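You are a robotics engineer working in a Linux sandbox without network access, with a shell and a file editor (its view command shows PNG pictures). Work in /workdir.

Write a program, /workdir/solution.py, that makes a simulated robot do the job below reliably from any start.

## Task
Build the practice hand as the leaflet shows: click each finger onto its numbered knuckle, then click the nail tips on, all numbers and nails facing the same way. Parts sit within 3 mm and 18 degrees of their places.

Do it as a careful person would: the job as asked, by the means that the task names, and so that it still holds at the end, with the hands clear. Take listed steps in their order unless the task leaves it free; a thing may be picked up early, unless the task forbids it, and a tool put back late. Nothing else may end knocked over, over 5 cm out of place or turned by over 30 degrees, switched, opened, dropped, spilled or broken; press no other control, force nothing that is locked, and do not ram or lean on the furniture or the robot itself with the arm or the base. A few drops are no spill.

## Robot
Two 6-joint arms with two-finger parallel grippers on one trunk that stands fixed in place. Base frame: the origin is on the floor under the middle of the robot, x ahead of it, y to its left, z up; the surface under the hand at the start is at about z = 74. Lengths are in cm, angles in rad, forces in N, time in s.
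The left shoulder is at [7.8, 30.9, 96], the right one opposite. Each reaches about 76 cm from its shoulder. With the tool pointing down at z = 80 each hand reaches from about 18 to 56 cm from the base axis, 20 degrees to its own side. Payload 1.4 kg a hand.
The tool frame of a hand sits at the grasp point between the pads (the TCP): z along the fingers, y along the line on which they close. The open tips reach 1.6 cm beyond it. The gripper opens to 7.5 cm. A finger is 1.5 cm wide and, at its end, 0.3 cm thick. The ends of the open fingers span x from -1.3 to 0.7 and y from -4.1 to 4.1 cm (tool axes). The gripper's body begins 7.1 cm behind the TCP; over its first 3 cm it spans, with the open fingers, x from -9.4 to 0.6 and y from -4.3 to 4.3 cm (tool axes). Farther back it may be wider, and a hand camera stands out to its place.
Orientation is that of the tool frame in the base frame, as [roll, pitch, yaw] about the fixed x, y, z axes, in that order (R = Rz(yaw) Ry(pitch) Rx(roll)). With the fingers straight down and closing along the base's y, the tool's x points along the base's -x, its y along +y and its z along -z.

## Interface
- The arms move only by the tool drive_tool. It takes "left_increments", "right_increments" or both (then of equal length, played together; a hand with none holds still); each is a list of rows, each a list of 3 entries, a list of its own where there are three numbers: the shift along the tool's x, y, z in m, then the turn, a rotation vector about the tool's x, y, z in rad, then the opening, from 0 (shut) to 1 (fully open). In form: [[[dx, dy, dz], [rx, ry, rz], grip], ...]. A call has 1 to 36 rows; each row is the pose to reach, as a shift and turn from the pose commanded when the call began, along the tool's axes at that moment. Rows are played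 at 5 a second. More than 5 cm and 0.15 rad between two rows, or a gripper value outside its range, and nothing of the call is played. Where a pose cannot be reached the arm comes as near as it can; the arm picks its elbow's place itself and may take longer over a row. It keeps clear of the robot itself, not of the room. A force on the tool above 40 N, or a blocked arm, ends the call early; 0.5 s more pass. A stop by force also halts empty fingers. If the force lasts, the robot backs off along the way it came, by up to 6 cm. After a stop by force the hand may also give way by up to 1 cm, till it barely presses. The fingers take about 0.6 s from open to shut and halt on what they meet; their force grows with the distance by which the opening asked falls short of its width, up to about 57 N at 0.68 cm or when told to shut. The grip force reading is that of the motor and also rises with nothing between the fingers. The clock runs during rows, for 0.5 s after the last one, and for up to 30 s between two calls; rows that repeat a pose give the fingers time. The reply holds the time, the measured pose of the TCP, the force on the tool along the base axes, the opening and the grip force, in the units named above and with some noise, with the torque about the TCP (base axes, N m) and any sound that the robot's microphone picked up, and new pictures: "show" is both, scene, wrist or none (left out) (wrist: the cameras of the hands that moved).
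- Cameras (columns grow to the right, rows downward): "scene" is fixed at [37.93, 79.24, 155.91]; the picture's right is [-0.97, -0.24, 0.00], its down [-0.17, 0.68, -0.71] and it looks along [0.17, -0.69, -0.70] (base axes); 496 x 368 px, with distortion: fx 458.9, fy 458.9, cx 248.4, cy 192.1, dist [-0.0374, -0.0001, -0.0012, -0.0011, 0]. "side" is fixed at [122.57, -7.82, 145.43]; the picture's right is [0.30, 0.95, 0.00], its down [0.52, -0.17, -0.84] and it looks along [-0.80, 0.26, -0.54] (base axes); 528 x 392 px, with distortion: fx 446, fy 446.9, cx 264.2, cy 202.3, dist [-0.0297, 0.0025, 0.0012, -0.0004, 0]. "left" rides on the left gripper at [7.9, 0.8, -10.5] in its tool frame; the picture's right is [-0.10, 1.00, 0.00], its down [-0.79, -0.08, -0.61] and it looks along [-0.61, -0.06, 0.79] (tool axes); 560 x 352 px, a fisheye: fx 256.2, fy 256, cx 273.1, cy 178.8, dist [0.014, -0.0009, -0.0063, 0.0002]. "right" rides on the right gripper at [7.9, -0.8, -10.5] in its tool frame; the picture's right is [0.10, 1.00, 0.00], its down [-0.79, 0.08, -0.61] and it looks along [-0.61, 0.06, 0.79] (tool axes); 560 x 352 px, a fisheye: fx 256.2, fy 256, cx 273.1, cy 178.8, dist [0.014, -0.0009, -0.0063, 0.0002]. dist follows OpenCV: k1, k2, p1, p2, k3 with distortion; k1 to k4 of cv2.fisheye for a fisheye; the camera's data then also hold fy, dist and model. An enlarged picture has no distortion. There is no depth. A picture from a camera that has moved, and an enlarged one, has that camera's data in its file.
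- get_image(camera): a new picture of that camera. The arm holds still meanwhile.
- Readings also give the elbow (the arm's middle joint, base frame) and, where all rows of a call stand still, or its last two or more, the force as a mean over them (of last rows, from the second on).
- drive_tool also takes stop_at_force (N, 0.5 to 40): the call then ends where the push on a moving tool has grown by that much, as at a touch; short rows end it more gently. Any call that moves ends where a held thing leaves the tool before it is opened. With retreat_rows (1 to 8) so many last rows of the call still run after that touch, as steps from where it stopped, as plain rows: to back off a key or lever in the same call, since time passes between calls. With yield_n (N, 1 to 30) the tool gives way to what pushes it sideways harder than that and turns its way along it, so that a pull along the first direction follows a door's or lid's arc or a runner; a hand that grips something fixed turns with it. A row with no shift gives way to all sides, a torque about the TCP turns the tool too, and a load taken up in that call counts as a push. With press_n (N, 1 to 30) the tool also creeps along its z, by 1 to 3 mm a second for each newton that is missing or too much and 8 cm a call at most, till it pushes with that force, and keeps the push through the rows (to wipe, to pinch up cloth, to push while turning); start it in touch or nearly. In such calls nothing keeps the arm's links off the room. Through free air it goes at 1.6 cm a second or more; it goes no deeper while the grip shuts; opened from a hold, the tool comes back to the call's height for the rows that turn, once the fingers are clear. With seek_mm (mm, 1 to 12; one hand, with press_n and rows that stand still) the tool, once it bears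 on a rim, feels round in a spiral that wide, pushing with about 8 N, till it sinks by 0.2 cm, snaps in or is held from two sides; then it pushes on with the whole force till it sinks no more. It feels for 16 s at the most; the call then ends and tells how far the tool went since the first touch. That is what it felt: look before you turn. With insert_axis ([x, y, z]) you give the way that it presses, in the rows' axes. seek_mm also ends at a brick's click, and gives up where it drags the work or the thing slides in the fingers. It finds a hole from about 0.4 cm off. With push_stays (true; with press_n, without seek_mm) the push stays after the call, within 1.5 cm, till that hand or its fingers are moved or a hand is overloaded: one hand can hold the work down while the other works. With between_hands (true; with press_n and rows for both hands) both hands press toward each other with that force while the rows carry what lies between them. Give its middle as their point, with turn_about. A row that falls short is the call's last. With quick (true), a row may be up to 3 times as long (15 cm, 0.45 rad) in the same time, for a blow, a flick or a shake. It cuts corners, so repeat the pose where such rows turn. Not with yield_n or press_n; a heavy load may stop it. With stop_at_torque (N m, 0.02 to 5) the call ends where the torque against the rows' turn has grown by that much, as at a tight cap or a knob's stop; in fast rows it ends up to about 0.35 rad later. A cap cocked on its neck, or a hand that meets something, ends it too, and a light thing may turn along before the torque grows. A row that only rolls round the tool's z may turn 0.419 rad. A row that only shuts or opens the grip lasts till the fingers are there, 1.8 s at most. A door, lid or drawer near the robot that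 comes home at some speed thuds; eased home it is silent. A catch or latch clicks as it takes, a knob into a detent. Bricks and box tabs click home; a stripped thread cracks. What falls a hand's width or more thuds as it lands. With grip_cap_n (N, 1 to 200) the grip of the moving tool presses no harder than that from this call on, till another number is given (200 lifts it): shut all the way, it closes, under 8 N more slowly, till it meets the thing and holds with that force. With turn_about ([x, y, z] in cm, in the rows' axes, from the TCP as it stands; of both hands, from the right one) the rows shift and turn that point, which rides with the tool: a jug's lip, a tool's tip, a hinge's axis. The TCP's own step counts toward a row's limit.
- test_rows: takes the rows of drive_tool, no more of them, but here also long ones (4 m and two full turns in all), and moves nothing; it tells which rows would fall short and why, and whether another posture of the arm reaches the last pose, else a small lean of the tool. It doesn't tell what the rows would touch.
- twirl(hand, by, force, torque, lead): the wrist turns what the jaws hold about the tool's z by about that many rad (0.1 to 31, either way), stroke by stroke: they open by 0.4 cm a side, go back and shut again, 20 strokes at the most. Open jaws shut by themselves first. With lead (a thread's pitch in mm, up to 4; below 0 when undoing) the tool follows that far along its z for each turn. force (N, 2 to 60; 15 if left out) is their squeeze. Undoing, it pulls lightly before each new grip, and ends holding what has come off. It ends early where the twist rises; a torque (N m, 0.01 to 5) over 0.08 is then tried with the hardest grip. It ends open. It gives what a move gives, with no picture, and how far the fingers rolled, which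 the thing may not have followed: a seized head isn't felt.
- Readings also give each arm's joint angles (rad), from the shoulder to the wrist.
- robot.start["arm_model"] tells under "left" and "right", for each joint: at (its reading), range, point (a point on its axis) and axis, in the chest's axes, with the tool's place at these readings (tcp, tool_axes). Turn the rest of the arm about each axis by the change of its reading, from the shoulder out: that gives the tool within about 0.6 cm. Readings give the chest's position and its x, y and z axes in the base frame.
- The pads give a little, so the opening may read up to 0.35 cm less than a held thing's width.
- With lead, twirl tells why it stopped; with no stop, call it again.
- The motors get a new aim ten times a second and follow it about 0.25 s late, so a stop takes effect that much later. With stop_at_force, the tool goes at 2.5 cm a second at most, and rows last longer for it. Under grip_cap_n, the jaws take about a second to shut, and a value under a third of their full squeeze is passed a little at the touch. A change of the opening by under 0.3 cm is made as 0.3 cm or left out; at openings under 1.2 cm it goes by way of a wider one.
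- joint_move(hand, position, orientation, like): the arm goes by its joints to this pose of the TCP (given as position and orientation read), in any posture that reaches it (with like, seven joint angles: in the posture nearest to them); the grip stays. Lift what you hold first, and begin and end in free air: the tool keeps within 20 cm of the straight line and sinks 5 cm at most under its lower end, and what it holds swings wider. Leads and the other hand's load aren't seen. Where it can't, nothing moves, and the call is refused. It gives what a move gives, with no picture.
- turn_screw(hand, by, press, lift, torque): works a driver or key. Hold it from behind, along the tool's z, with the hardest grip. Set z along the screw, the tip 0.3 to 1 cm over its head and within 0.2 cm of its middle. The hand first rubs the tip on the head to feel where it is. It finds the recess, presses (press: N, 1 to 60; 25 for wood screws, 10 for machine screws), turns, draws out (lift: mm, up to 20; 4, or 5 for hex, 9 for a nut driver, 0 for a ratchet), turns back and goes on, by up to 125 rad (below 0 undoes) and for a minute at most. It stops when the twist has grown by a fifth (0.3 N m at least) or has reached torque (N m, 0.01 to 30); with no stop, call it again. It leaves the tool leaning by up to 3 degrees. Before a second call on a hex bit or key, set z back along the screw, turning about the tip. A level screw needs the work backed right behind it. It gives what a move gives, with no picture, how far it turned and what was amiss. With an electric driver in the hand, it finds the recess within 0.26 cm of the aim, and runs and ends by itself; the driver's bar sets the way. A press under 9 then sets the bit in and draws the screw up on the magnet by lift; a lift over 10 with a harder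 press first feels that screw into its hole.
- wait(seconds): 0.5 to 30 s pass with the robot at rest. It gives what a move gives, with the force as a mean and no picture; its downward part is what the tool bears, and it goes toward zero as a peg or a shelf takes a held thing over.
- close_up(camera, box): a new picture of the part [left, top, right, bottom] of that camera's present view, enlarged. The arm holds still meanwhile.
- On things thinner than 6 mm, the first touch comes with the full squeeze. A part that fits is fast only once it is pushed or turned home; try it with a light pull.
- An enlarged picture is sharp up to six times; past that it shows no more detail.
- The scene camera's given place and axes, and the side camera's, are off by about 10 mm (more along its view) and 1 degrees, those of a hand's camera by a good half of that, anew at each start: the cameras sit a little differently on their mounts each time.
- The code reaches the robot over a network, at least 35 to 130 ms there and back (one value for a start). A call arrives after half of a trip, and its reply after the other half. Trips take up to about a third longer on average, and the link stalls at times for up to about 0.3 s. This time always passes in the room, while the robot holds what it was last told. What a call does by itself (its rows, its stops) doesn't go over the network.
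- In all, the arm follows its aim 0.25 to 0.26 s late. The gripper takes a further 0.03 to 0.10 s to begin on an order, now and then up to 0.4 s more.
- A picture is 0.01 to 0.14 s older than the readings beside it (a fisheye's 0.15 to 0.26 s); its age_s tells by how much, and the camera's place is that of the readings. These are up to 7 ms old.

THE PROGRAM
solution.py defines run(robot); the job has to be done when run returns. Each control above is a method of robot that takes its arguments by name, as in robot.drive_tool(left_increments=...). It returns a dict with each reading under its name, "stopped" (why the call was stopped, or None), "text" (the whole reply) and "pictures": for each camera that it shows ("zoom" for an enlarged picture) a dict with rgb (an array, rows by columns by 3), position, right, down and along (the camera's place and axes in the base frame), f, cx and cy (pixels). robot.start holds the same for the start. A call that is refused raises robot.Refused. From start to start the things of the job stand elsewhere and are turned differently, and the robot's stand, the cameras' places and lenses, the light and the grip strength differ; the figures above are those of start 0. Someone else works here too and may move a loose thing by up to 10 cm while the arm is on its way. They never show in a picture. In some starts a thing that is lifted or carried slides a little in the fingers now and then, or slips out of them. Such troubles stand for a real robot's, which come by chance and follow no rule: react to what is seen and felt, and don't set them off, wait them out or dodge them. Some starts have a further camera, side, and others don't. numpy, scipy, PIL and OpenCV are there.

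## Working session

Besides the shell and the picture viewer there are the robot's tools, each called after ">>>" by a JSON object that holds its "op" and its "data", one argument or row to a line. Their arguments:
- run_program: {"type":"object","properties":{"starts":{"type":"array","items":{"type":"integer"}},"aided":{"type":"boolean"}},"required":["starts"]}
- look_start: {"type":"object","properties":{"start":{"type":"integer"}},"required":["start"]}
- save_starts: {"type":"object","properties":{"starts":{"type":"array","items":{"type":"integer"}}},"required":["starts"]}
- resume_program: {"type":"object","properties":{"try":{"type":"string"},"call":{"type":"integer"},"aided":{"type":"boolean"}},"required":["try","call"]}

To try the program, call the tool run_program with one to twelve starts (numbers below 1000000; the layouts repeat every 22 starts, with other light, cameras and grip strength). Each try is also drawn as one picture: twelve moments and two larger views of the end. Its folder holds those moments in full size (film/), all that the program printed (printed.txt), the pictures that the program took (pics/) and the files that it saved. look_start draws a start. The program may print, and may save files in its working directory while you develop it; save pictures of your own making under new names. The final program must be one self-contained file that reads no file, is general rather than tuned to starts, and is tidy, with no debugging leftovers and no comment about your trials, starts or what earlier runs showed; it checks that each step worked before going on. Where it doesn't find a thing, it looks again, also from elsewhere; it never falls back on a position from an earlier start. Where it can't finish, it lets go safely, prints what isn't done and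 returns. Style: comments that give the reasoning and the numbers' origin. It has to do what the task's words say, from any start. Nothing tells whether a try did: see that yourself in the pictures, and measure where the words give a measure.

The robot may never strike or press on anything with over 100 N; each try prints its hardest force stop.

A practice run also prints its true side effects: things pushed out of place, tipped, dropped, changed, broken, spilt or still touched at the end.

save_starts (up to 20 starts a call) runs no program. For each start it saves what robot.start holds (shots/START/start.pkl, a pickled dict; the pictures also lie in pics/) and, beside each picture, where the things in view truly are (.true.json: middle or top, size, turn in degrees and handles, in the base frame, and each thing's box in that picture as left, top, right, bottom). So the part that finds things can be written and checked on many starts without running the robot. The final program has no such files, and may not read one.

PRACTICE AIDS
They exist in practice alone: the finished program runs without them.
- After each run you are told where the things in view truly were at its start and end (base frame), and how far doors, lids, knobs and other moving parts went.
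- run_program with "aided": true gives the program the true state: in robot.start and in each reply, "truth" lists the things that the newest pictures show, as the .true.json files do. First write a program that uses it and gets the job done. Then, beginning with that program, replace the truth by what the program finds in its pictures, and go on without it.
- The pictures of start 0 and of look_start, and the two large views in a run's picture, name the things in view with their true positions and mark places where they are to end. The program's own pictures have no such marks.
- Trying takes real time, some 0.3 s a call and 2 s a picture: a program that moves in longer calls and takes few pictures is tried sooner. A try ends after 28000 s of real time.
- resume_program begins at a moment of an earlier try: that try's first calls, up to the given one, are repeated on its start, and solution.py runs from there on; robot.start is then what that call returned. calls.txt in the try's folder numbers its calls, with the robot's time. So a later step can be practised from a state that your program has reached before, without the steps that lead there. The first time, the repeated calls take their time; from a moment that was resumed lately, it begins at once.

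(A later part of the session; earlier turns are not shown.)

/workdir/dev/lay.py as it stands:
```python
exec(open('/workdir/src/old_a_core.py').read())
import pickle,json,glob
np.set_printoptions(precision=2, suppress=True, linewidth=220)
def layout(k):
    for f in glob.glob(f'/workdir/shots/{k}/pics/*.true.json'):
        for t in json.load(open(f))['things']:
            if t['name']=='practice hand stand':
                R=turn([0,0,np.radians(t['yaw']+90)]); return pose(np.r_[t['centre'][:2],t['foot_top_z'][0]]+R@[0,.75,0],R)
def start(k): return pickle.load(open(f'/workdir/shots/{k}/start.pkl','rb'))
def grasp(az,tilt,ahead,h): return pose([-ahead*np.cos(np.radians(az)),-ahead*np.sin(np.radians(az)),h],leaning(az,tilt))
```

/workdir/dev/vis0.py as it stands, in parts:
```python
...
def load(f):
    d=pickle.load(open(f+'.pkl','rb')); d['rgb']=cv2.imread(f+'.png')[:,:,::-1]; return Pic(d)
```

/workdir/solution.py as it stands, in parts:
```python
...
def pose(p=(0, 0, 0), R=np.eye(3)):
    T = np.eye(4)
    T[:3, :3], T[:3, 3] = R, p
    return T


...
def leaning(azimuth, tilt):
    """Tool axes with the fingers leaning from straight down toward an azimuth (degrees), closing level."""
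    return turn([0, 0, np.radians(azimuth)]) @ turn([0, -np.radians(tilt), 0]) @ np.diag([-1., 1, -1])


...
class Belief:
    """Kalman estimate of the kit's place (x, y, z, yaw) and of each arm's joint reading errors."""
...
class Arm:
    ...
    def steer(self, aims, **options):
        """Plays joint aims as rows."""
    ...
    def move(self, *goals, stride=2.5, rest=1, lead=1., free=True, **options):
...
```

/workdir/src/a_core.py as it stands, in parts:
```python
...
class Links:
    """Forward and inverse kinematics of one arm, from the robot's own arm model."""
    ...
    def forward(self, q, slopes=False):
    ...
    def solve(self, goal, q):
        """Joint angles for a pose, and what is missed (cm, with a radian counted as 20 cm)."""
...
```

```bash
cd /workdir; cat > dev/st0.py <<'E'
import pickle,numpy as np
np.set_printoptions(precision=1,suppress=True,linewidth=200)
for k in (3,8):
    L=pickle.load(open(f'runs/013_start{k}/steps.pkl','rb'))
    for j in range(3):
        print('start',k,'joint',j)
        for sg in (1,-1):
            for d in (0,1,2,3,4,6,8,12):
                r=[(sg*(q1[j]-q0[j])*1000,n%2) for n,(q0,a0,a1,q1,on,s,dd) in enumerate(L) if on[j] and s[j]==sg and abs(dd[j]*1000-d)<.1]
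                print('  %+d d=%2d'%(sg,d),' '.join('%.1f%s'%(x,'s' if n else '') for x,n in sorted(r)),end=';')
            print()
        r=np.array([abs(q1[j]-q0[j])*1000 for (q0,a0,a1,q1,on,s,dd) in L if not on[j]]); print('  idle',np.sort(r)[-8:])
E
python3 dev/st0.py
```

```text
start 3 joint 0
  +1 d= 0 -1.3s -0.3s 0.5 0.5s 0.5s 2.5s 3.5 4.6 5.1;  +1 d= 1 0.9 1.7s 3.0 3.5;  +1 d= 2 0.2 0.7 0.9s 1.6s 2.5s 3.0s 3.7 4.7 5.1 6.6s;  +1 d= 3 0.3s 2.3 3.3s 4.2s 4.2 4.8 4.9 4.9s 6.2;  +1 d= 4 0.2s 1.1 2.2 2.7 3.8 5.2 6.4s;  +1 d= 6 2.9 3.5s 6.0 6.1s 7.6 7.9 9.4s;  +1 d= 8 6.2s 6.6 7.0 7.7s 8.0 8.4s;  +1 d=12 7.6 9.0s 9.1s 12.9s 13.4;
  -1 d= 0 0.3s;  -1 d= 1 0.8s 1.4s 1.9s 3.5 3.7s 6.0s;  -1 d= 2 0.4s 5.4s 5.9 6.3;  -1 d= 3 ;  -1 d= 4 2.5 5.0;  -1 d= 6 7.0s 9.3 9.8;  -1 d= 8 5.3 7.2s 7.8 7.9 8.1s 9.9s 11.1s;  -1 d=12 6.9s 9.4 9.9s 13.7 14.5 14.6s 15.0 15.7s 16.1s 16.1s;
  idle [1.8 2.2 2.2 2.3 2.3 2.6 3.1 4.7]
start 3 joint 1
  +1 d= 0 2.2s 2.5 2.6s 2.6 3.7 4.0s 5.1s;  +1 d= 1 5.0s 6.8;  +1 d= 2 3.7 4.8 5.0s 10.4;  +1 d= 3 3.1s 6.3 7.1;  +1 d= 4 1.4 3.4s 7.5s 11.9s 13.1;  +1 d= 6 4.1s 7.4 10.0s 10.1s 13.8s 13.9 19.8;  +1 d= 8 7.4 7.9;  +1 d=12 8.8s 10.8 12.9s 15.8 16.5 20.7s;
  -1 d= 0 -2.1 -0.8s 0.2 1.7 2.2s 2.6 4.0s 5.1;  -1 d= 1 0.1 1.6s 2.0 2.2s 5.4s;  -1 d= 2 0.1s 1.4 5.6;  -1 d= 3 1.4 1.7 2.1s 3.0 3.3 3.6 3.7s 4.9s 5.4 5.8s 6.1;  -1 d= 4 1.5s 3.1s 3.2 7.1s 7.8;  -1 d= 6 0.9s 2.0s 2.5s 3.6s 3.8 5.8s 7.5;  -1 d= 8 2.4s 7.0s 7.8s 7.9 7.9s 8.7s 11.9s 16.7s;  -1 d=12 8.6s 9.4 9.7 11.6 12.6 14.7 15.8s;
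  idle [4.  4.  4.3 5.1 5.7 6.1 9.2 9.9]
start 3 joint 2
  +1 d= 0 9.8s;  +1 d= 1 0.4 2.9s 9.3s;  +1 d= 2 -1.1s 1.1 2.9s 8.4 10.1;  +1 d= 3 5.4s;  +1 d= 4 4.9s 14.5s;  +1 d= 6 9.0s 14.0s;  +1 d= 8 8.6s 9.4;  +1 d=12 9.7s 11.1 11.1;
  -1 d= 0 -3.7s -2.4 -0.4s 0.1 0.2 1.0s 1.0 1.1 1.5 1.6s 2.2 3.5;  -1 d= 1 -0.5s -0.3s 1.7s;  -1 d= 2 -1.1s -0.5 -0.0s 0.0 0.1s 2.7s 4.8s;  -1 d= 3 -1.4s -0.7s -0.3 -0.2 -0.1 0.1s 0.3 0.4 0.7 1.9 3.4s;  -1 d= 4 -2.6s -1.5 -0.3 -0.1 -0.1s 1.0 1.2 2.5 2.5s 2.8s 3.3;  -1 d= 6 -3.3 -1.4 -1.0s 1.1s 1.2 1.3s 4.9;  -1 d= 8 -1.0 -0.0 0.7s 1.9s 3.2 8.6s 16.7;  -1 d=12 -0.2s 0.2 2.8 3.6 3.8s 4.4s 5.2s 6.6 7.3s 7.4s 10.0 15.7 16.6s;
  idle [2.9 2.9 3.4 4.2 4.2 4.7 4.8 5.1]
start 8 joint 0
  +1 d= 0 -0.4 1.7s 2.3 2.6s 3.0s 4.6s;  +1 d= 1 1.2s 2.1;  +1 d= 2 0.7s 1.7s 2.6s 3.1 3.7 4.1 4.3 6.7s 6.8 7.2;  +1 d= 3 3.5 4.1 4.2 5.0s 5.4 5.6s 6.0 6.2s;  +1 d= 4 3.8 4.3 5.5s 6.4s 10.1;  +1 d= 6 3.8s 6.3 6.4s;  +1 d= 8 6.4s 7.3s 8.3s 9.3 15.0;  +1 d=12 9.7s 11.6s 12.4 12.5s 14.1 16.3;
  -1 d= 0 -1.3 0.8s 1.4 2.7s;  -1 d= 1 -0.2 0.4 1.2s 1.5 2.1s 3.0s 5.0s 6.3s;  -1 d= 2 0.1s 2.2s 5.5 6.1s;  -1 d= 3 6.1s;  -1 d= 4 1.4 4.7 5.6 6.1;  -1 d= 6 3.9 6.1 6.2 6.7s 8.2 8.9s 9.4;  -1 d= 8 5.2 7.2 7.4s 8.1s 8.2 8.6s 9.0 12.0s;  -1 d=12 9.7s 10.1s 10.2 10.5 10.6s 11.0s 13.1s 13.2 15.0s;
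  idle [1.7 1.7 1.8 1.8 2.1 2.3 2.3 3.1]
start 8 joint 1
  +1 d= 0 0.8 1.6 1.8s 2.3s 2.6s 4.1 6.5s;  +1 d= 1 6.1 11.5s;  +1 d= 2 2.2s 5.2 5.3 6.8;  +1 d= 3 1.8 2.7s 6.0s 9.3 11.0;  +1 d= 4 1.9 6.8 13.0s 14.2;  +1 d= 6 5.0s 5.7s 10.4 11.2 12.3s 13.5s 16.4;  +1 d= 8 7.0s 7.4s 15.0;  +1 d=12 14.5s 15.2s 16.8 17.3s 17.5;
  -1 d= 0 -0.9 0.5s 0.6 0.8 1.0s 1.3s 3.0 6.4;  -1 d= 1 -0.7 1.0s 2.5 2.7s 9.7s;  -1 d= 2 1.1 2.0 2.2s;  -1 d= 3 0.7 1.1s 3.1 3.5 3.6s 3.7 4.1s 5.5 8.1;  -1 d= 4 3.0s 4.6s 5.8 7.5s 8.3s 11.1s;  -1 d= 6 3.6 4.1 7.3s 7.9s 8.4s 9.6s 9.8s;  -1 d= 8 5.1s 7.0 7.8s 10.6s 10.7 10.8s 13.4s;  -1 d=12 9.4 9.6 13.4s 14.5 15.0 19.0 19.1s 23.9;
  idle [ 7.3  7.8  8.1  8.6  9.   9.6 10.4 13.6]
start 8 joint 2
  +1 d= 0 4.4s 4.4s 6.4s;  +1 d= 1 2.8s 5.0s 6.9s;  +1 d= 2 -0.5 1.6s 2.9 3.7s 8.1s 9.8 11.7s 11.8;  +1 d= 3 2.8s;  +1 d= 4 -0.5s 0.9s 3.7s;  +1 d= 6 0.3 11.8s 16.9s;  +1 d= 8 11.8;  +1 d=12 8.0 14.2 18.7s;
  -1 d= 0 -1.1 -0.7 -0.7 -0.6s -0.5 0.5 1.1 1.6 2.0s 2.8;  -1 d= 1 -0.0 0.1s 0.7s;  -1 d= 2 -0.2 0.6s 2.4s 3.5s;  -1 d= 3 -1.7s -1.6 0.0s 0.4 0.4s 0.8s 0.8 0.9 1.0 1.9 4.2;  -1 d= 4 -0.2s -0.1 0.6 2.0 2.1s 3.1 3.2 3.7 4.3 6.8s;  -1 d= 6 -1.7 0.3 1.4s 2.0s 3.7 4.7s;  -1 d= 8 0.2 1.4s 2.3 4.0 6.7s 7.7s 7.7 9.1s;  -1 d=12 1.2s 1.7s 1.8s 3.6s 3.7 3.9s 4.2s 5.8s 6.0 6.2 6.5 7.6 9.4;
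  idle [ 4.1  4.8  5.5  6.5  7.1  8.3  8.7 10.1]
```

```bash
cd /workdir; cat > dev/st1.py <<'E'
import pickle,numpy as np
np.set_printoptions(precision=1,suppress=True,linewidth=200,formatter={'float':lambda x:'%6.1f'%x})
L=pickle.load(open(f'runs/013_start8/steps.pkl','rb'))
for q0,a0,a1,q1,on,s,d in L[60:100]:
    print('daim',(a1-a0)[:3]*1000,'dq',(q1-q0)*1000,'aim-q',(a1-q1)*1000)
E
python3 dev/st1.py; head -12 runs/013_start8/calls.txt | cut -c1-250
```

```text
daim [   3.5    0.0    0.0] dq [   6.8    8.6   -3.0    1.8    0.5    0.8] aim-q [   0.7    6.7  -10.6   -1.0   -0.4   -1.4]
daim [   0.0  -27.7    0.0] dq [   0.2   -9.8    0.2   -0.3    1.3    1.0] aim-q [   0.5  -11.2  -10.8   -0.7   -1.7   -2.4]
daim [   0.0    0.0    0.8] dq [   0.0    0.0    0.0    0.0    0.0    0.0] aim-q [   0.5  -11.2  -10.0   -0.7   -1.7   -2.4]
daim [ -14.0    0.0    0.0] dq [  -8.6    0.8   -0.6    0.9   -1.6   -2.3] aim-q [  -4.9  -12.0   -9.4   -1.6   -0.1   -0.1]
daim [   0.0   -6.0    0.0] dq [  -0.8   -0.7   -0.8    1.0    0.7    1.0] aim-q [  -4.1  -17.3   -8.6   -2.6   -0.8   -1.1]
daim [   0.0    0.0  -12.4] dq [  -1.2   -8.1   -4.2   -1.9   -0.1    0.7] aim-q [  -2.9   -9.2  -16.8   -0.7   -0.7   -1.8]
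daim [  -8.6    0.0    0.0] dq [  -9.4    0.3  -10.1    4.7   -2.2   -2.1] aim-q [  -2.1   -9.5   -6.6   -5.3    1.5    0.3]
daim [   0.0  -13.5    0.0] dq [   0.8  -10.6    1.1   -2.6    0.4    0.7] aim-q [  -2.9  -12.4   -7.7   -2.7    1.1   -0.4]
daim [   0.0    0.0   24.7] dq [   0.2   -3.2   11.8   -1.5    1.1    0.2] aim-q [  -3.1   -9.2    5.2   -1.2   -0.0   -0.6]
daim [  11.6    0.0    0.0] dq [   5.6    0.7    1.1   -0.5    0.0   -0.2] aim-q [   2.9   -9.9    4.1   -0.8   -0.0   -0.4]
daim [   0.0   27.9    0.0] dq [  -0.3    1.8    0.5    0.5   -0.1    1.3] aim-q [   3.3   16.2    3.6   -1.2    0.1   -1.7]
daim [   0.0    0.0  -13.6] dq [   1.2   13.6   -0.7    0.9    0.8   -2.0] aim-q [   2.0    2.6   -9.3   -2.1   -0.7    0.3]
daim [   7.5    0.0    0.0] dq [  10.1   -0.2   -2.1    1.5    1.2   -0.3] aim-q [  -0.6    2.7   -7.2   -3.6   -1.9    0.6]
daim [   0.0   18.3    0.0] dq [  -0.7   12.3   -1.0    0.5    0.0    0.6] aim-q [   0.1    8.7   -6.3   -4.1   -1.9   -0.0]
daim [   0.0    0.0   -5.7] dq [  -0.0    5.5   -4.2    0.8   -1.2   -1.0] aim-q [   0.1    3.2   -7.8   -4.9   -0.7    1.0]
daim [   5.4    0.0    0.0] dq [   1.7   -1.3    1.7   -2.5   -0.6    1.5] aim-q [   3.8    4.5   -9.4   -2.4   -0.0   -0.5]
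daim [   0.0  -22.5    0.0] dq [   0.8   -5.5   -1.7   -1.4    1.2    1.6] aim-q [   3.0  -12.5   -7.7   -1.0   -1.3   -2.1]
daim [   0.0    0.0   22.7] dq [  -0.0   -1.1   11.8   -2.2   -1.0   -0.2] aim-q [   3.0  -11.3    3.2    1.2   -0.3   -1.9]
daim [ -10.5    0.0    0.0] dq [  -5.5    0.0   -2.5    5.1   -2.1   -2.2] aim-q [  -2.0  -11.4    5.7   -3.9    1.8    0.3]
daim [   0.0   38.4    0.0] dq [   0.5   14.5    4.8   -4.9    1.5    2.6] aim-q [  -2.5   12.5    0.8    1.0    0.3   -2.2]
daim [   0.0    0.0  -13.8] dq [  -0.5    5.1   -4.3    4.5   -2.2   -2.7] aim-q [  -2.0    7.3   -8.7   -3.5    2.5    0.4]
daim [ -15.5    0.0    0.0] dq [ -11.0   -1.0    1.4   -1.8    2.3    1.4] aim-q [  -6.5    8.4  -10.1   -1.6    0.2   -0.9]
daim [   0.0  -23.4    0.0] dq [  -3.1   -0.8   -1.2    1.3   -2.8   -2.0] aim-q [  -3.4  -14.2   -8.9   -2.9    3.0    1.0]
daim [   0.0    0.0   -1.1] dq [   0.7   -0.5   -0.1   -0.9    2.1    1.1] aim-q [  -4.1  -13.7   -9.9   -2.1    1.0   -0.1]
daim [   9.6    0.0    0.0] dq [   2.3    0.0   -0.9    0.5   -1.5   -1.1] aim-q [   3.2  -13.7   -9.1   -2.6    2.4    1.0]
daim [   0.0   -5.3    0.0] dq [   1.6  -11.1    1.1   -2.9    1.9    1.1] aim-q [   1.6   -7.9  -10.2    0.3    0.5   -0.1]
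daim [   0.0    0.0    1.2] dq [   0.3    0.4    0.5    0.8   -0.7    0.9] aim-q [   1.3   -8.3   -9.5   -0.5    1.2   -1.0]
daim [   5.2    0.0    0.0] dq [   1.2    0.2   -1.1    1.2   -0.5   -0.8] aim-q [   5.3   -8.5   -8.4   -1.7    1.7   -0.2]
daim [   0.0   -6.5    0.0] dq [   0.6   -0.6   -0.9    1.3    0.4    0.6] aim-q [   4.7  -14.4   -7.5   -3.0    1.3   -0.8]
daim [   0.0    0.0   17.5] dq [  -0.6   -2.7    2.8   -2.0    1.1   -2.4] aim-q [   5.3  -11.7    7.2   -1.0    0.3    1.6]
daim [ -18.8    0.0    0.0] dq [  -9.0   -1.3    1.3    1.3   -0.0    0.8] aim-q [  -4.5  -10.4    6.0   -2.3    0.3    0.8]
daim [   0.0   25.4    0.0] dq [   1.8    2.3    2.6    1.0    2.8    2.3] aim-q [  -6.3   12.7    3.4   -3.3   -2.5   -1.5]
daim [   0.0    0.0  -14.4] dq [  -1.3    0.9    0.2   -0.6   -0.8   -1.1] aim-q [  -5.0   11.9  -11.2   -2.8   -1.8   -0.4]
daim [  18.5    0.0    0.0] dq [   8.3    1.4    1.5   -1.3   -0.5    0.2] aim-q [   5.2   10.5  -12.7   -1.4   -1.3   -0.6]
daim [   0.0  -31.5    0.0] dq [   2.3   -3.6   -5.5    3.2    1.2   -0.7] aim-q [   2.9  -17.4   -7.2   -4.6   -2.5    0.1]
daim [   0.0    0.0   18.2] dq [   1.2   -9.0    8.1   -3.5   -1.3    2.7] aim-q [   1.7   -8.4    2.9   -1.1   -1.2   -2.6]
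daim [   4.8    0.0    0.0] dq [   2.1   -0.2    0.0    4.9    0.7   -0.6] aim-q [   4.4   -8.2    2.8   -6.0   -1.9   -2.0]
daim [   0.0   31.2    0.0] dq [   1.7    7.0    0.6   -0.9   -0.4   -0.3] aim-q [   2.7   16.0    2.2   -5.1   -1.4   -1.7]
daim [   0.0    0.0  -19.2] dq [  -1.8   10.4   -7.7    4.4   -1.0   -2.2] aim-q [   4.5    5.6   -9.3   -9.5   -0.4    0.5]
daim [ -18.0    0.0    0.0] dq [ -12.0   -2.0    4.1   -5.6   -2.6    0.8] aim-q [  -1.5    7.6  -13.4   -3.9    2.2   -0.3]
1 4.0 s drive_tool
2 5.6 s drive_tool
3 6.7 s drive_tool
4 7.5 s drive_tool
5 8.7 s drive_tool
6 9.5 s drive_tool
7 10.7 s drive_tool
8 11.4 s drive_tool
9 12.6 s drive_tool
10 13.4 s drive_tool
11 14.6 s drive_tool
12 15.3 s drive_tool
```

```bash
cd /workdir; cat > src/e9.py <<'E'
def run(robot):
    B = Belief(); a = Arm(robot, 'left', B); rng = np.random.default_rng(0); log = []
    a.move(pose((42, 22, 100), leaning(-50, 45)), rest=2); a.move(pose((44, 18, 97), leaning(-50, 45)), rest=2)
    band = np.array([6, 16, 11, 12, 6, 7]) / 1000; q0 = a.q.copy(); B = []
    for k in range(4):
        base = a.aim.copy(); a.steer([base + band * (-1) ** (n + k) * f for n, f in enumerate(np.linspace(4, .5, 14))] + [base] * 2); print('bias', (a.aim - a.q) * 1000); B.append(a.aim - a.q)
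    bias = np.mean(B, 0)
    for k in range(210):
        j = k % 3; s = np.sign(rng.normal(0, .01) + (q0 - a.q)[j]); A = rng.uniform(.8, 3)
        base = a.q + bias; before = a.q; a.steer([base + np.eye(6)[j] * s * A * band, base, base]); log.append((j, s, A, a.q - before))
    pickle.dump(log, open('steps.pkl', 'wb'))
E
cat src/old_a_core.py src/old_b_arm.py src/old_x_dbg.py src/e9.py > solution.py
```

```text
(no output)
```

>>> {"op": "run_program", "data": {
  "starts": [8]
}}

```text
start 8: the program crashed; ended at 6 s after 3 calls; force stops 0; side effects: none; picture: runs/014_start8/film.png
truly, at the start (base frame, cm): practice hand stand middle [52.0, 2.7, 82.5], turned -88.0 degrees; practice thumb middle [45.1, 22.2, 78.4], turned -88.0 degrees; red nail tip middle [52.0, -20.1, 78.0], turned -88.0 degrees; practice index finger middle [45.3, 15.3, 79.1], turned -88.0 degrees; blue nail tip middle [46.1, -9.7, 78.0], turned -88.0 degrees; practice middle finger middle [50.6, 25.9, 79.6], turned -88.0 degrees; yellow nail tip middle [46.5, -23.7, 78.0], turned -88.0 degrees; practice ring finger middle [44.9, 29.2, 79.3], turned -88.0 degrees; green nail tip middle [46.3, -16.7, 78.0], turned -88.0 degrees; practice little finger middle [50.8, 18.9, 78.6], turned -88.0 degrees; purple nail tip middle [51.8, -13.1, 78.0], turned -88.0 degrees; nail peg block middle [49.1, -16.6, 75.8], turned -88.0 degrees; finger peg block middle [47.9, 22.3, 76.0], turned -88.0 degrees; scrap tray middle [48.5, -37.5, 75.2], turned -90.0 degrees; practice hand board middle [57.0, 3.6, 74.4], turned -88.0 degrees
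truly, at the end (base frame, cm): practice hand stand middle [52.0, 2.7, 82.5], turned -88.0 degrees; practice thumb middle [45.1, 22.2, 78.4], turned -88.0 degrees; red nail tip middle [52.0, -20.1, 78.0], turned -88.0 degrees; practice index finger middle [45.3, 15.3, 79.1], turned -88.0 degrees; blue nail tip middle [46.1, -9.7, 78.0], turned -88.0 degrees; practice middle finger middle [50.6, 25.9, 79.6], turned -88.0 degrees; yellow nail tip middle [46.5, -23.7, 78.0], turned -88.0 degrees; practice ring finger middle [44.9, 29.2, 79.3], turned -88.0 degrees; green nail tip middle [46.3, -16.7, 78.0], turned -88.0 degrees; practice little finger middle [50.8, 18.9, 78.6], turned -88.0 degrees; purple nail tip middle [51.8, -13.1, 78.0], turned -88.0 degrees; finger peg block middle [47.9, 22.3, 76.0], turned -88.0 degrees; practice hand board middle [57.0, 3.6, 74.4], turned -88.0 degrees; nail peg block middle [49.1, -16.6, 75.8], turned -88.0 degrees; scrap tray middle [48.5, -37.5, 75.2], turned -90.0 degrees; practice hand leaflet middle [85.2, 27.6, 87.3], turned -89.0 degrees
Traceback (most recent call last):
  File "solution.py", line 477, in run
    base = a.aim.copy(); a.steer([base + band * (-1) ** (n + k) * f for n, f in enumerate(np.linspace(4, .5, 14))] + [base] * 2); print('bias', (a.aim - a.q) * 1000); B.append(a.aim - a.q)
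                         ~~~~~~~^^^^^^^^^^^^^^^^^^^^^^^^^^^^^^^^^^^^^^^^^^^^^^^^^^^^^^^^^^^^^^^^^^^^^^^^^^^^^^^^^^^^^^^^^^^^^^^^
  File "solution.py", line 379, in steer
    reply = self.play_rows([offset(origin, self.links.forward(a)) for a in part], **options)
  File "solution.py", line 369, in play_rows
    reply = self.note(self.robot.drive_tool(
                      ~~~~~~~~~~~~~~~~~~~~~^
Refused: row 1 steps farther than a row can; nothing moved
```

```bash
cd /workdir; cat runs/014_start8/printed.txt; cat > dev/st2.py <<'E'
import pickle,numpy as np,sys
np.set_printoptions(precision=1,suppress=True,linewidth=200)
L=pickle.load(open(sys.argv[1]+'/steps.pkl','rb'))
for j in range(3):
    for sg in (1,-1):
        print(j,sg,' '.join('%.1f:%.1f'%(A,sg*dq[j]*1000) for jj,s,A,dq in sorted(L,key=lambda r:r[2]) if jj==j and s==sg))
    print('  others rms',np.sqrt(np.mean([dq**2 for jj,s,A,dq in L if jj==j],0))*1000)
E
python3 dev/st2.py runs/014_start8
```

```text
Traceback (most recent call last):
  File "solution.py", line 477, in run
    base = a.aim.copy(); a.steer([base + band * (-1) ** (n + k) * f for n, f in enumerate(np.linspace(4, .5, 14))] + [base] * 2); print('bias', (a.aim - a.q) * 1000); B.append(a.aim - a.q)
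                         ~~~~~~~^^^^^^^^^^^^^^^^^^^^^^^^^^^^^^^^^^^^^^^^^^^^^^^^^^^^^^^^^^^^^^^^^^^^^^^^^^^^^^^^^^^^^^^^^^^^^^^^
  File "solution.py", line 379, in steer
    reply = self.play_rows([offset(origin, self.links.forward(a)) for a in part], **options)
  File "solution.py", line 369, in play_rows
    reply = self.note(self.robot.drive_tool(
                      ~~~~~~~~~~~~~~~~~~~~~^
Refused: row 1 steps farther than a row can; nothing movedTraceback (most recent call last):
  File "/workdir/dev/st2.py", line 3, in <module>
    L=pickle.load(open(sys.argv[1]+'/steps.pkl','rb'))
                  ~~~~^^^^^^^^^^^^^^^^^^^^^^^^^^^^^^^
FileNotFoundError: [Errno 2] No such file or directory: 'runs/014_start8/steps.pkl'
```

```bash
cd /workdir; sed -i 's/np.linspace(4, .5, 14)/np.linspace(2, .8, 10)/; s/band \* (-1) \*\* (n + k)/band * [1, 1, -1, 1, 1, 1] * (-1) ** (n + k)/' src/e9.py
cat src/old_a_core.py src/old_b_arm.py src/old_x_dbg.py src/e9.py > solution.py
```

```text
(no output)
```

>>> {"op": "run_program", "data": {
  "starts": [8]
}}

```text
start 8: the program ran to its end; ended at 265 s after 216 calls; force stops 0; side effects: none; picture: runs/015_start8/film.png
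truly, at the start (base frame, cm): practice hand stand middle [52.0, 2.7, 82.5], turned -88.0 degrees; practice thumb middle [45.1, 22.2, 78.4], turned -88.0 degrees; red nail tip middle [52.0, -20.1, 78.0], turned -88.0 degrees; practice index finger middle [45.3, 15.3, 79.1], turned -88.0 degrees; blue nail tip middle [46.1, -9.7, 78.0], turned -88.0 degrees; practice middle finger middle [50.6, 25.9, 79.6], turned -88.0 degrees; yellow nail tip middle [46.5, -23.7, 78.0], turned -88.0 degrees; practice ring finger middle [44.9, 29.2, 79.3], turned -88.0 degrees; green nail tip middle [46.3, -16.7, 78.0], turned -88.0 degrees; practice little finger middle [50.8, 18.9, 78.6], turned -88.0 degrees; purple nail tip middle [51.8, -13.1, 78.0], turned -88.0 degrees; nail peg block middle [49.1, -16.6, 75.8], turned -88.0 degrees; finger peg block middle [47.9, 22.3, 76.0], turned -88.0 degrees; scrap tray middle [48.5, -37.5, 75.2], turned -90.0 degrees; practice hand board middle [57.0, 3.6, 74.4], turned -88.0 degrees
truly, at the end (base frame, cm): practice hand stand middle [52.0, 2.7, 82.5], turned -88.0 degrees; practice thumb middle [45.1, 22.2, 78.4], turned -88.0 degrees; red nail tip middle [52.0, -20.1, 78.0], turned -88.0 degrees; practice index finger middle [45.3, 15.3, 79.1], turned -88.0 degrees; blue nail tip middle [46.1, -9.7, 78.0], turned -88.0 degrees; practice middle finger middle [50.6, 25.9, 79.6], turned -88.0 degrees; yellow nail tip middle [46.5, -23.7, 78.0], turned -88.0 degrees; practice ring finger middle [44.9, 29.2, 79.3], turned -88.0 degrees; green nail tip middle [46.3, -16.7, 78.0], turned -88.0 degrees; practice little finger middle [50.8, 18.9, 78.6], turned -88.0 degrees; purple nail tip middle [51.8, -13.1, 78.0], turned -88.0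 degrees; finger peg block middle [47.9, 22.3, 76.0], turned -88.0 degrees; practice hand board middle [57.0, 3.6, 74.4], turned -88.0 degrees; nail peg block middle [49.1, -16.6, 75.8], turned -88.0 degrees; scrap tray middle [48.5, -37.5, 75.2], turned -90.0 degrees
bias [-1.36  1.23 -6.63  2.24 -1.09  1.1 ]
bias [-1.19 -0.6  -4.19 -2.53 -2.56 -0.55]
bias [ 1.72 -0.58 -6.94  2.78 -2.67  1.12]
bias [ 3.12 -1.94 -7.7   0.47  0.2   0.5 ]
```

```bash
cd /workdir; python3 dev/st2.py runs/015_start8
```

```text
0 1 0.8:0.0 0.8:0.3 0.9:-0.1 1.0:0.3 1.0:0.1 1.2:-0.1 1.3:-0.4 1.4:1.4 1.4:2.6 1.5:0.9 1.5:-1.6 1.6:1.0 1.6:-1.5 1.6:-0.3 1.6:-0.7 1.7:-0.7 1.7:1.0 1.8:0.8 1.9:-0.3 1.9:0.1 1.9:-1.4 1.9:-0.8 1.9:-0.8 2.0:0.0 2.1:-0.6 2.2:0.9 2.3:0.6 2.4:0.2 2.4:-0.5 2.6:0.7 2.6:1.1 2.6:1.1 2.6:2.2 2.6:1.5 2.7:1.2 2.8:5.0 2.8:1.0 2.9:0.2 2.9:0.3 2.9:3.5 3.0:0.8
0 -1 0.9:-0.0 0.9:-1.4 1.0:-0.3 1.1:0.1 1.2:-0.6 1.2:-0.0 1.2:-1.1 1.2:-1.4 1.4:1.5 1.4:1.1 1.4:-0.6 1.6:-0.6 1.7:0.6 1.7:0.7 1.8:-0.3 1.9:-0.2 2.0:0.3 2.1:-1.3 2.1:0.4 2.3:-1.4 2.4:0.8 2.6:1.1 2.6:1.4 2.6:0.8 2.7:-1.8 2.7:3.2 2.8:2.0 2.8:4.4 2.9:3.7
  others rms [1.4 0.8 1.4 2.3 1.1 1.2]
1 1 0.9:2.8 1.0:1.1 1.1:7.3 1.2:5.0 1.2:4.0 1.3:3.4 1.6:6.9 1.7:6.5 1.7:8.1 2.0:8.3 2.0:11.9 2.1:10.8 2.2:14.1 2.4:18.6 2.4:12.9 2.4:11.9 2.4:15.7 2.5:15.2 2.5:17.2 2.6:13.8 2.6:18.2 2.7:14.2 2.7:17.5 2.7:15.3 2.8:13.5 2.9:21.6 3.0:18.7
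1 -1 0.8:0.8 0.8:-0.2 0.8:-0.3 1.0:-0.4 1.0:0.3 1.0:1.7 1.1:1.4 1.2:1.6 1.2:0.2 1.2:0.1 1.3:4.4 1.3:4.1 1.3:2.5 1.6:-0.4 1.7:1.6 1.7:1.1 1.9:4.6 1.9:6.7 2.0:2.7 2.1:12.4 2.1:10.5 2.1:7.8 2.3:12.8 2.3:15.5 2.4:8.4 2.4:15.2 2.5:11.7 2.6:8.6 2.6:13.0 2.7:8.1 2.7:12.0 2.7:13.3 2.8:9.3 2.8:11.5 2.8:6.3 2.9:9.8 2.9:10.1 2.9:11.9 2.9:18.7 3.0:11.3 3.0:11.8 3.0:16.2 3.0:13.9
  others rms [ 1.4 10.7  1.6  1.8  1.4  1.1]
2 1 0.9:-0.9 0.9:-0.4 0.9:-0.4 0.9:0.2 0.9:0.3 0.9:-0.2 1.1:0.3 1.1:-1.1 1.2:-0.7 1.2:1.9 1.3:0.5 1.5:1.3 1.5:-1.2 1.5:-0.7 1.6:0.5 1.7:1.8 1.7:0.8 1.7:-0.5 1.8:3.2 1.9:1.2 1.9:-2.0 2.0:1.0 2.0:-0.3 2.0:2.5 2.0:0.2 2.1:-0.7 2.1:1.4 2.2:6.9 2.2:3.5 2.3:2.1 2.3:3.2 2.3:4.8 2.4:-1.1 2.4:4.4 2.5:5.3 2.5:-0.0 2.6:2.6 2.6:5.2 2.7:4.3 2.7:-6.8 2.7:5.5 2.8:11.3 2.8:7.4 2.8:9.7 2.9:3.9 2.9:11.7 2.9:18.4 2.9:5.1 3.0:8.6 3.0:0.8
2 -1 0.8:0.2 0.9:1.6 1.0:0.6 1.1:-0.6 1.3:4.0 1.4:2.7 1.5:-0.9 1.7:2.0 1.8:1.2 1.9:3.1 2.0:5.0 2.2:14.8 2.2:10.1 2.4:5.2 2.4:7.0 2.5:16.5 2.8:13.4 2.8:6.6 2.9:16.4 3.0:6.5
  others rms [1.4 1.1 5.9 2.6 1.6 1.3]
```

```bash
cd /workdir; cat > dev/st3.py <<'E'
exec(open('/workdir/dev/lay.py').read())
s=start(8); K=Links(s['arm_model']['left'],s['chest position']); q=K.solve(pose((44,18,97),leaning(-50,45)),K.home)[0]; T,J=K.forward(q,True); print(q,J)
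L=pickle.load(open('runs/015_start8/steps.pkl','rb'))
for j,sg,A,dq in L:
    if A<1.15: print(j,sg,'%.1f'%A,dq*1000,'tcp mm',J[:3]@dq*10,'rot mrad',J[3:]@dq*1000)
print(s['left_position'],s['left_orientation'],s['left_joint angles'],s['pictures']['left']['position'],s['pictures']['left']['right'])
E
python3 dev/st3.py
```

```text
[ 0.16  0.06  1.93  0.5   1.09 -0.55] [[-11.98   0.98 -25.02 -20.49   5.93  -3.38]
 [-38.01  -0.16   4.13   3.38  15.05  -2.83]
 [ -0.   -37.46 -35.84 -11.04  -4.48  -0.  ]
 [  0.     0.16   0.16   0.16   0.79  -0.45]
 [  0.     0.99   0.99   0.99  -0.13   0.54]
 [ -1.     0.     0.     0.     0.6    0.71]]
1 -1.0 0.8 [-0.39  0.29 -2.37  2.24 -0.23 -0.35] tcp mm [0.18 0.1  0.5 ] rot mrad [ 0.   -0.01  0.01]
2 -1.0 0.8 [ 1.96  1.16 -0.25  0.24 -1.74 -0.55] tcp mm [-0.3 -1.  -0.3] rot mrad [-0.93  1.07 -3.4 ]
0 -1.0 0.9 [ 1.42 -0.51  0.28 -0.51  1.11  0.64] tcp mm [-0.1 -0.4  0.1] rot mrad [ 0.46 -0.53 -0.3 ]
1 -1.0 1.1 [ 0.17 -1.39  0.34  0.75  0.45  1.67] tcp mm [-0.3 -0.   0.3] rot mrad [-0.45  0.55  1.29]
2 1.0 0.9 [ 0.6   0.07  0.21  0.31 -0.85 -1.26] tcp mm [-0.2 -0.3 -0.1] rot mrad [ 0.    0.01 -2.  ]
0 -1.0 1.1 [-0.05  0.3  -0.73  0.45 -0.03 -0.05] tcp mm [0.1 0.  0.1] rot mrad [-0. -0. -0.]
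2 -1.0 0.9 [-1.42  2.14 -1.59  0.17  0.85  0.11] tcp mm [ 0.6   0.6  -0.29] rot mrad [0.74 0.66 2.01]
1 -1.0 1.0 [ 2.95 -1.74  0.22 -1.54  0.67  1.28] tcp mm [-0.12 -1.1   0.71] rot mrad [-0.55 -2.4  -1.64]
0 -1.0 0.9 [0. 0. 0. 0. 0. 0.] tcp mm [0. 0. 0.] rot mrad [0. 0. 0.]
1 -1.0 0.8 [-1.02  0.24 -0.88 -1.03  0.64 -0.01] tcp mm [0.6  0.41 0.31] rot mrad [ 0.24 -1.74  1.39]
0 1.0 0.9 [-0.05  0.39 -0.42  0.06 -0.03 -0.05] tcp mm [ 0.1 -0.   0. ] rot mrad [ 0.    0.01 -0.  ]
1 1.0 0.9 [-2.3   2.79  0.15  1.53 -0.96 -0.69] tcp mm [-0.08  0.8  -1.22] rot mrad [0.29 4.16 1.24]
2 1.0 0.9 [ 0.29 -0.02 -0.36  0.26  0.16  0.27] tcp mm [ 0.  -0.1  0.1] rot mrad [-0.01  0.01 -0.01]
1 -1.0 0.8 [-2.12 -0.84  0.68 -2.02 -0.5  -0.64] tcp mm [0.48 0.71 0.31] rot mrad [-0.46 -2.43  1.37]
2 -1.0 1.0 [-1.92  0.59 -0.63 -0.    0.04  0.08] tcp mm [0.39 0.71 0.  ] rot mrad [-0.01 -0.01  2.  ]
2 -1.0 1.1 [-0.87 -1.17  0.58 -1.27 -0.94 -1.29] tcp mm [0.2  0.21 0.41] rot mrad [-0.46 -2.41 -0.62]
0 1.0 0.8 [0. 0. 0. 0. 0. 0.] tcp mm [0. 0. 0.] rot mrad [0. 0. 0.]
2 1.0 0.9 [-0.3   0.04  0.34 -0.24 -0.18 -0.28] tcp mm [ 0.   0.1 -0.1] rot mrad [ 0.01  0.   -0.  ]
0 -1.0 1.0 [ 0.3  -0.02 -0.35  0.24  0.17  0.27] tcp mm [ 0.  -0.1  0.1] rot mrad [-0.01 -0.    0.  ]
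1 -1.0 1.0 [-3.15  0.37 -4.06  3.23 -3.08 -1.48] tcp mm [0.6  0.72 1.1 ] rot mrad [-1.83 -0.85  0.24]
1 1.0 1.0 [-0.57  1.09 -0.94  1.79 -0.97 -0.54] tcp mm [-0.09  0.11 -0.23] rot mrad [-0.2   1.75 -0.4 ]
2 1.0 0.9 [-0.44  0.23 -0.16 -1.81 -1.24  0.3 ] tcp mm [ 0.38 -0.1   0.23] rot mrad [-1.4  -1.39 -0.1 ]
2 1.0 1.1 [ 0.95  0.12 -1.05  1.97 -1.42 -1.27] tcp mm [-0.3  -0.52  0.18] rot mrad [-0.37  0.53 -2.71]
2 1.0 1.1 [-0.24  0.06  0.3   0.14  1.24 -0.32] tcp mm [ 0.01  0.3  -0.2 ] rot mrad [1.2  0.17 0.77]
2 1.0 0.9 [ 0.76 -0.39 -0.86  2.84  1.42 -0.  ] tcp mm [-0.38 -0.01  0.08] rot mrad [1.38 1.39 0.1 ]
0 1.0 0.8 [ 0.31  0.03 -0.01 -0.16  0.16  0.3 ] tcp mm [-0.   -0.11  0.  ] rot mrad [-0.04  0.01  0.  ]
1 1.0 1.1 [-0.07  7.26 -3.38  2.65 -2.55 -0.34] tcp mm [ 0.24 -0.41 -1.69] rot mrad [-0.79  6.59 -1.72]
0 1.0 1.0 [ 0.25  0.33 -0.74  0.28  0.12  0.25] tcp mm [ 0.1  -0.11  0.1 ] rot mrad [-0.04 -0.   -0.  ]
0 1.0 1.0 [ 0.15 -0.39 -1.72  2.99 -0.88 -1.85] tcp mm [-0.19 -0.11  0.47] rot mrad [ 0.29 -0.02 -1.99]
2 1.0 0.9 [-0.24  0.04 -0.4   1.14 -1.36  0.2 ] tcp mm [-0.19 -0.1   0.06] rot mrad [-1.03  1.06 -0.43]
1 -1.0 1.0 [ 0.67 -0.31  0.38 -0.38  0.32  0.67] tcp mm [-0.1  -0.22  0.01] rot mrad [-0.1   0.01  0.  ]
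[29.28, 41.49, 100.49] [3.133, -0.005, -3.137] [-0.387, 0.11, 0.0, 1.613, 1.421, 1.58, -0.384] [ 21.34  41.96 110.88] [0.09 1.   0.01]
```

```bash
cd /workdir; cat > dev/st4.py <<'E'
exec(open('/workdir/dev/lay.py').read())
V=np.array([start(k)[h+'_joint angles'] for k in range(40) for h in('left','right')])[:,[0,1,3,4,5,6]]
steps=np.arange(1.05,4,.00002)/1000
for j in range(6):
    p=abs(np.exp(2j*np.pi*V[:,j][None]/steps[:,None]).mean(1)); print(j,steps[p.argmax()]*1000,p.max())
L=pickle.load(open('runs/015_start8/steps.pkl','rb')); Q=np.cumsum([l[3] for l in L],0)
steps=np.arange(.6,4,.002)/1000
for j in range(6):
    p=abs(np.exp(2j*np.pi*Q[:,j][None]/steps[:,None]).mean(1)); print(j,steps[p.argmax()]*1000,p.max(),Q[:,j].std()*1000)
E
python3 dev/st4.py; cat runs/015_start8/pics/000_left.json
```

```text
0 1.745239999996836 0.53419270012665
1 1.7444599999968395 0.5910421567922056
2 2.3415999999941217 0.6672060400690395
3 1.7489199999968192 0.5286882924486795
4 1.7698199999967241 0.7441714558705139
5 1.7450799999968367 0.5438537954172487
0 1.3040000000000007 0.12146266352219476 6.985233129503954
1 0.7780000000000001 0.15357513985267332 10.238976846182513
2 0.8420000000000002 0.1495129649678236 10.554245815115221
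3 2.086000000000001 0.19763204353162236 58.67781229206798
4 3.4600000000000026 0.1537264911311685 11.307177374441673
5 1.1360000000000006 0.1301883259839146 1.996937671166828
{"position": [21.34, 41.96, 110.88], "right": [0.0935, 0.9955, 0.0071], "down": [0.7898, -0.0785, 0.6083], "along": [0.6061, -0.0512, -0.7937], "f": 256.2, "cx": 273.1, "cy": 178.8, "fy": 256.0, "dist": [0.014, -0.0009, -0.0063, 0.0002], "model": "fisheye", "age_s": 0.218}
```

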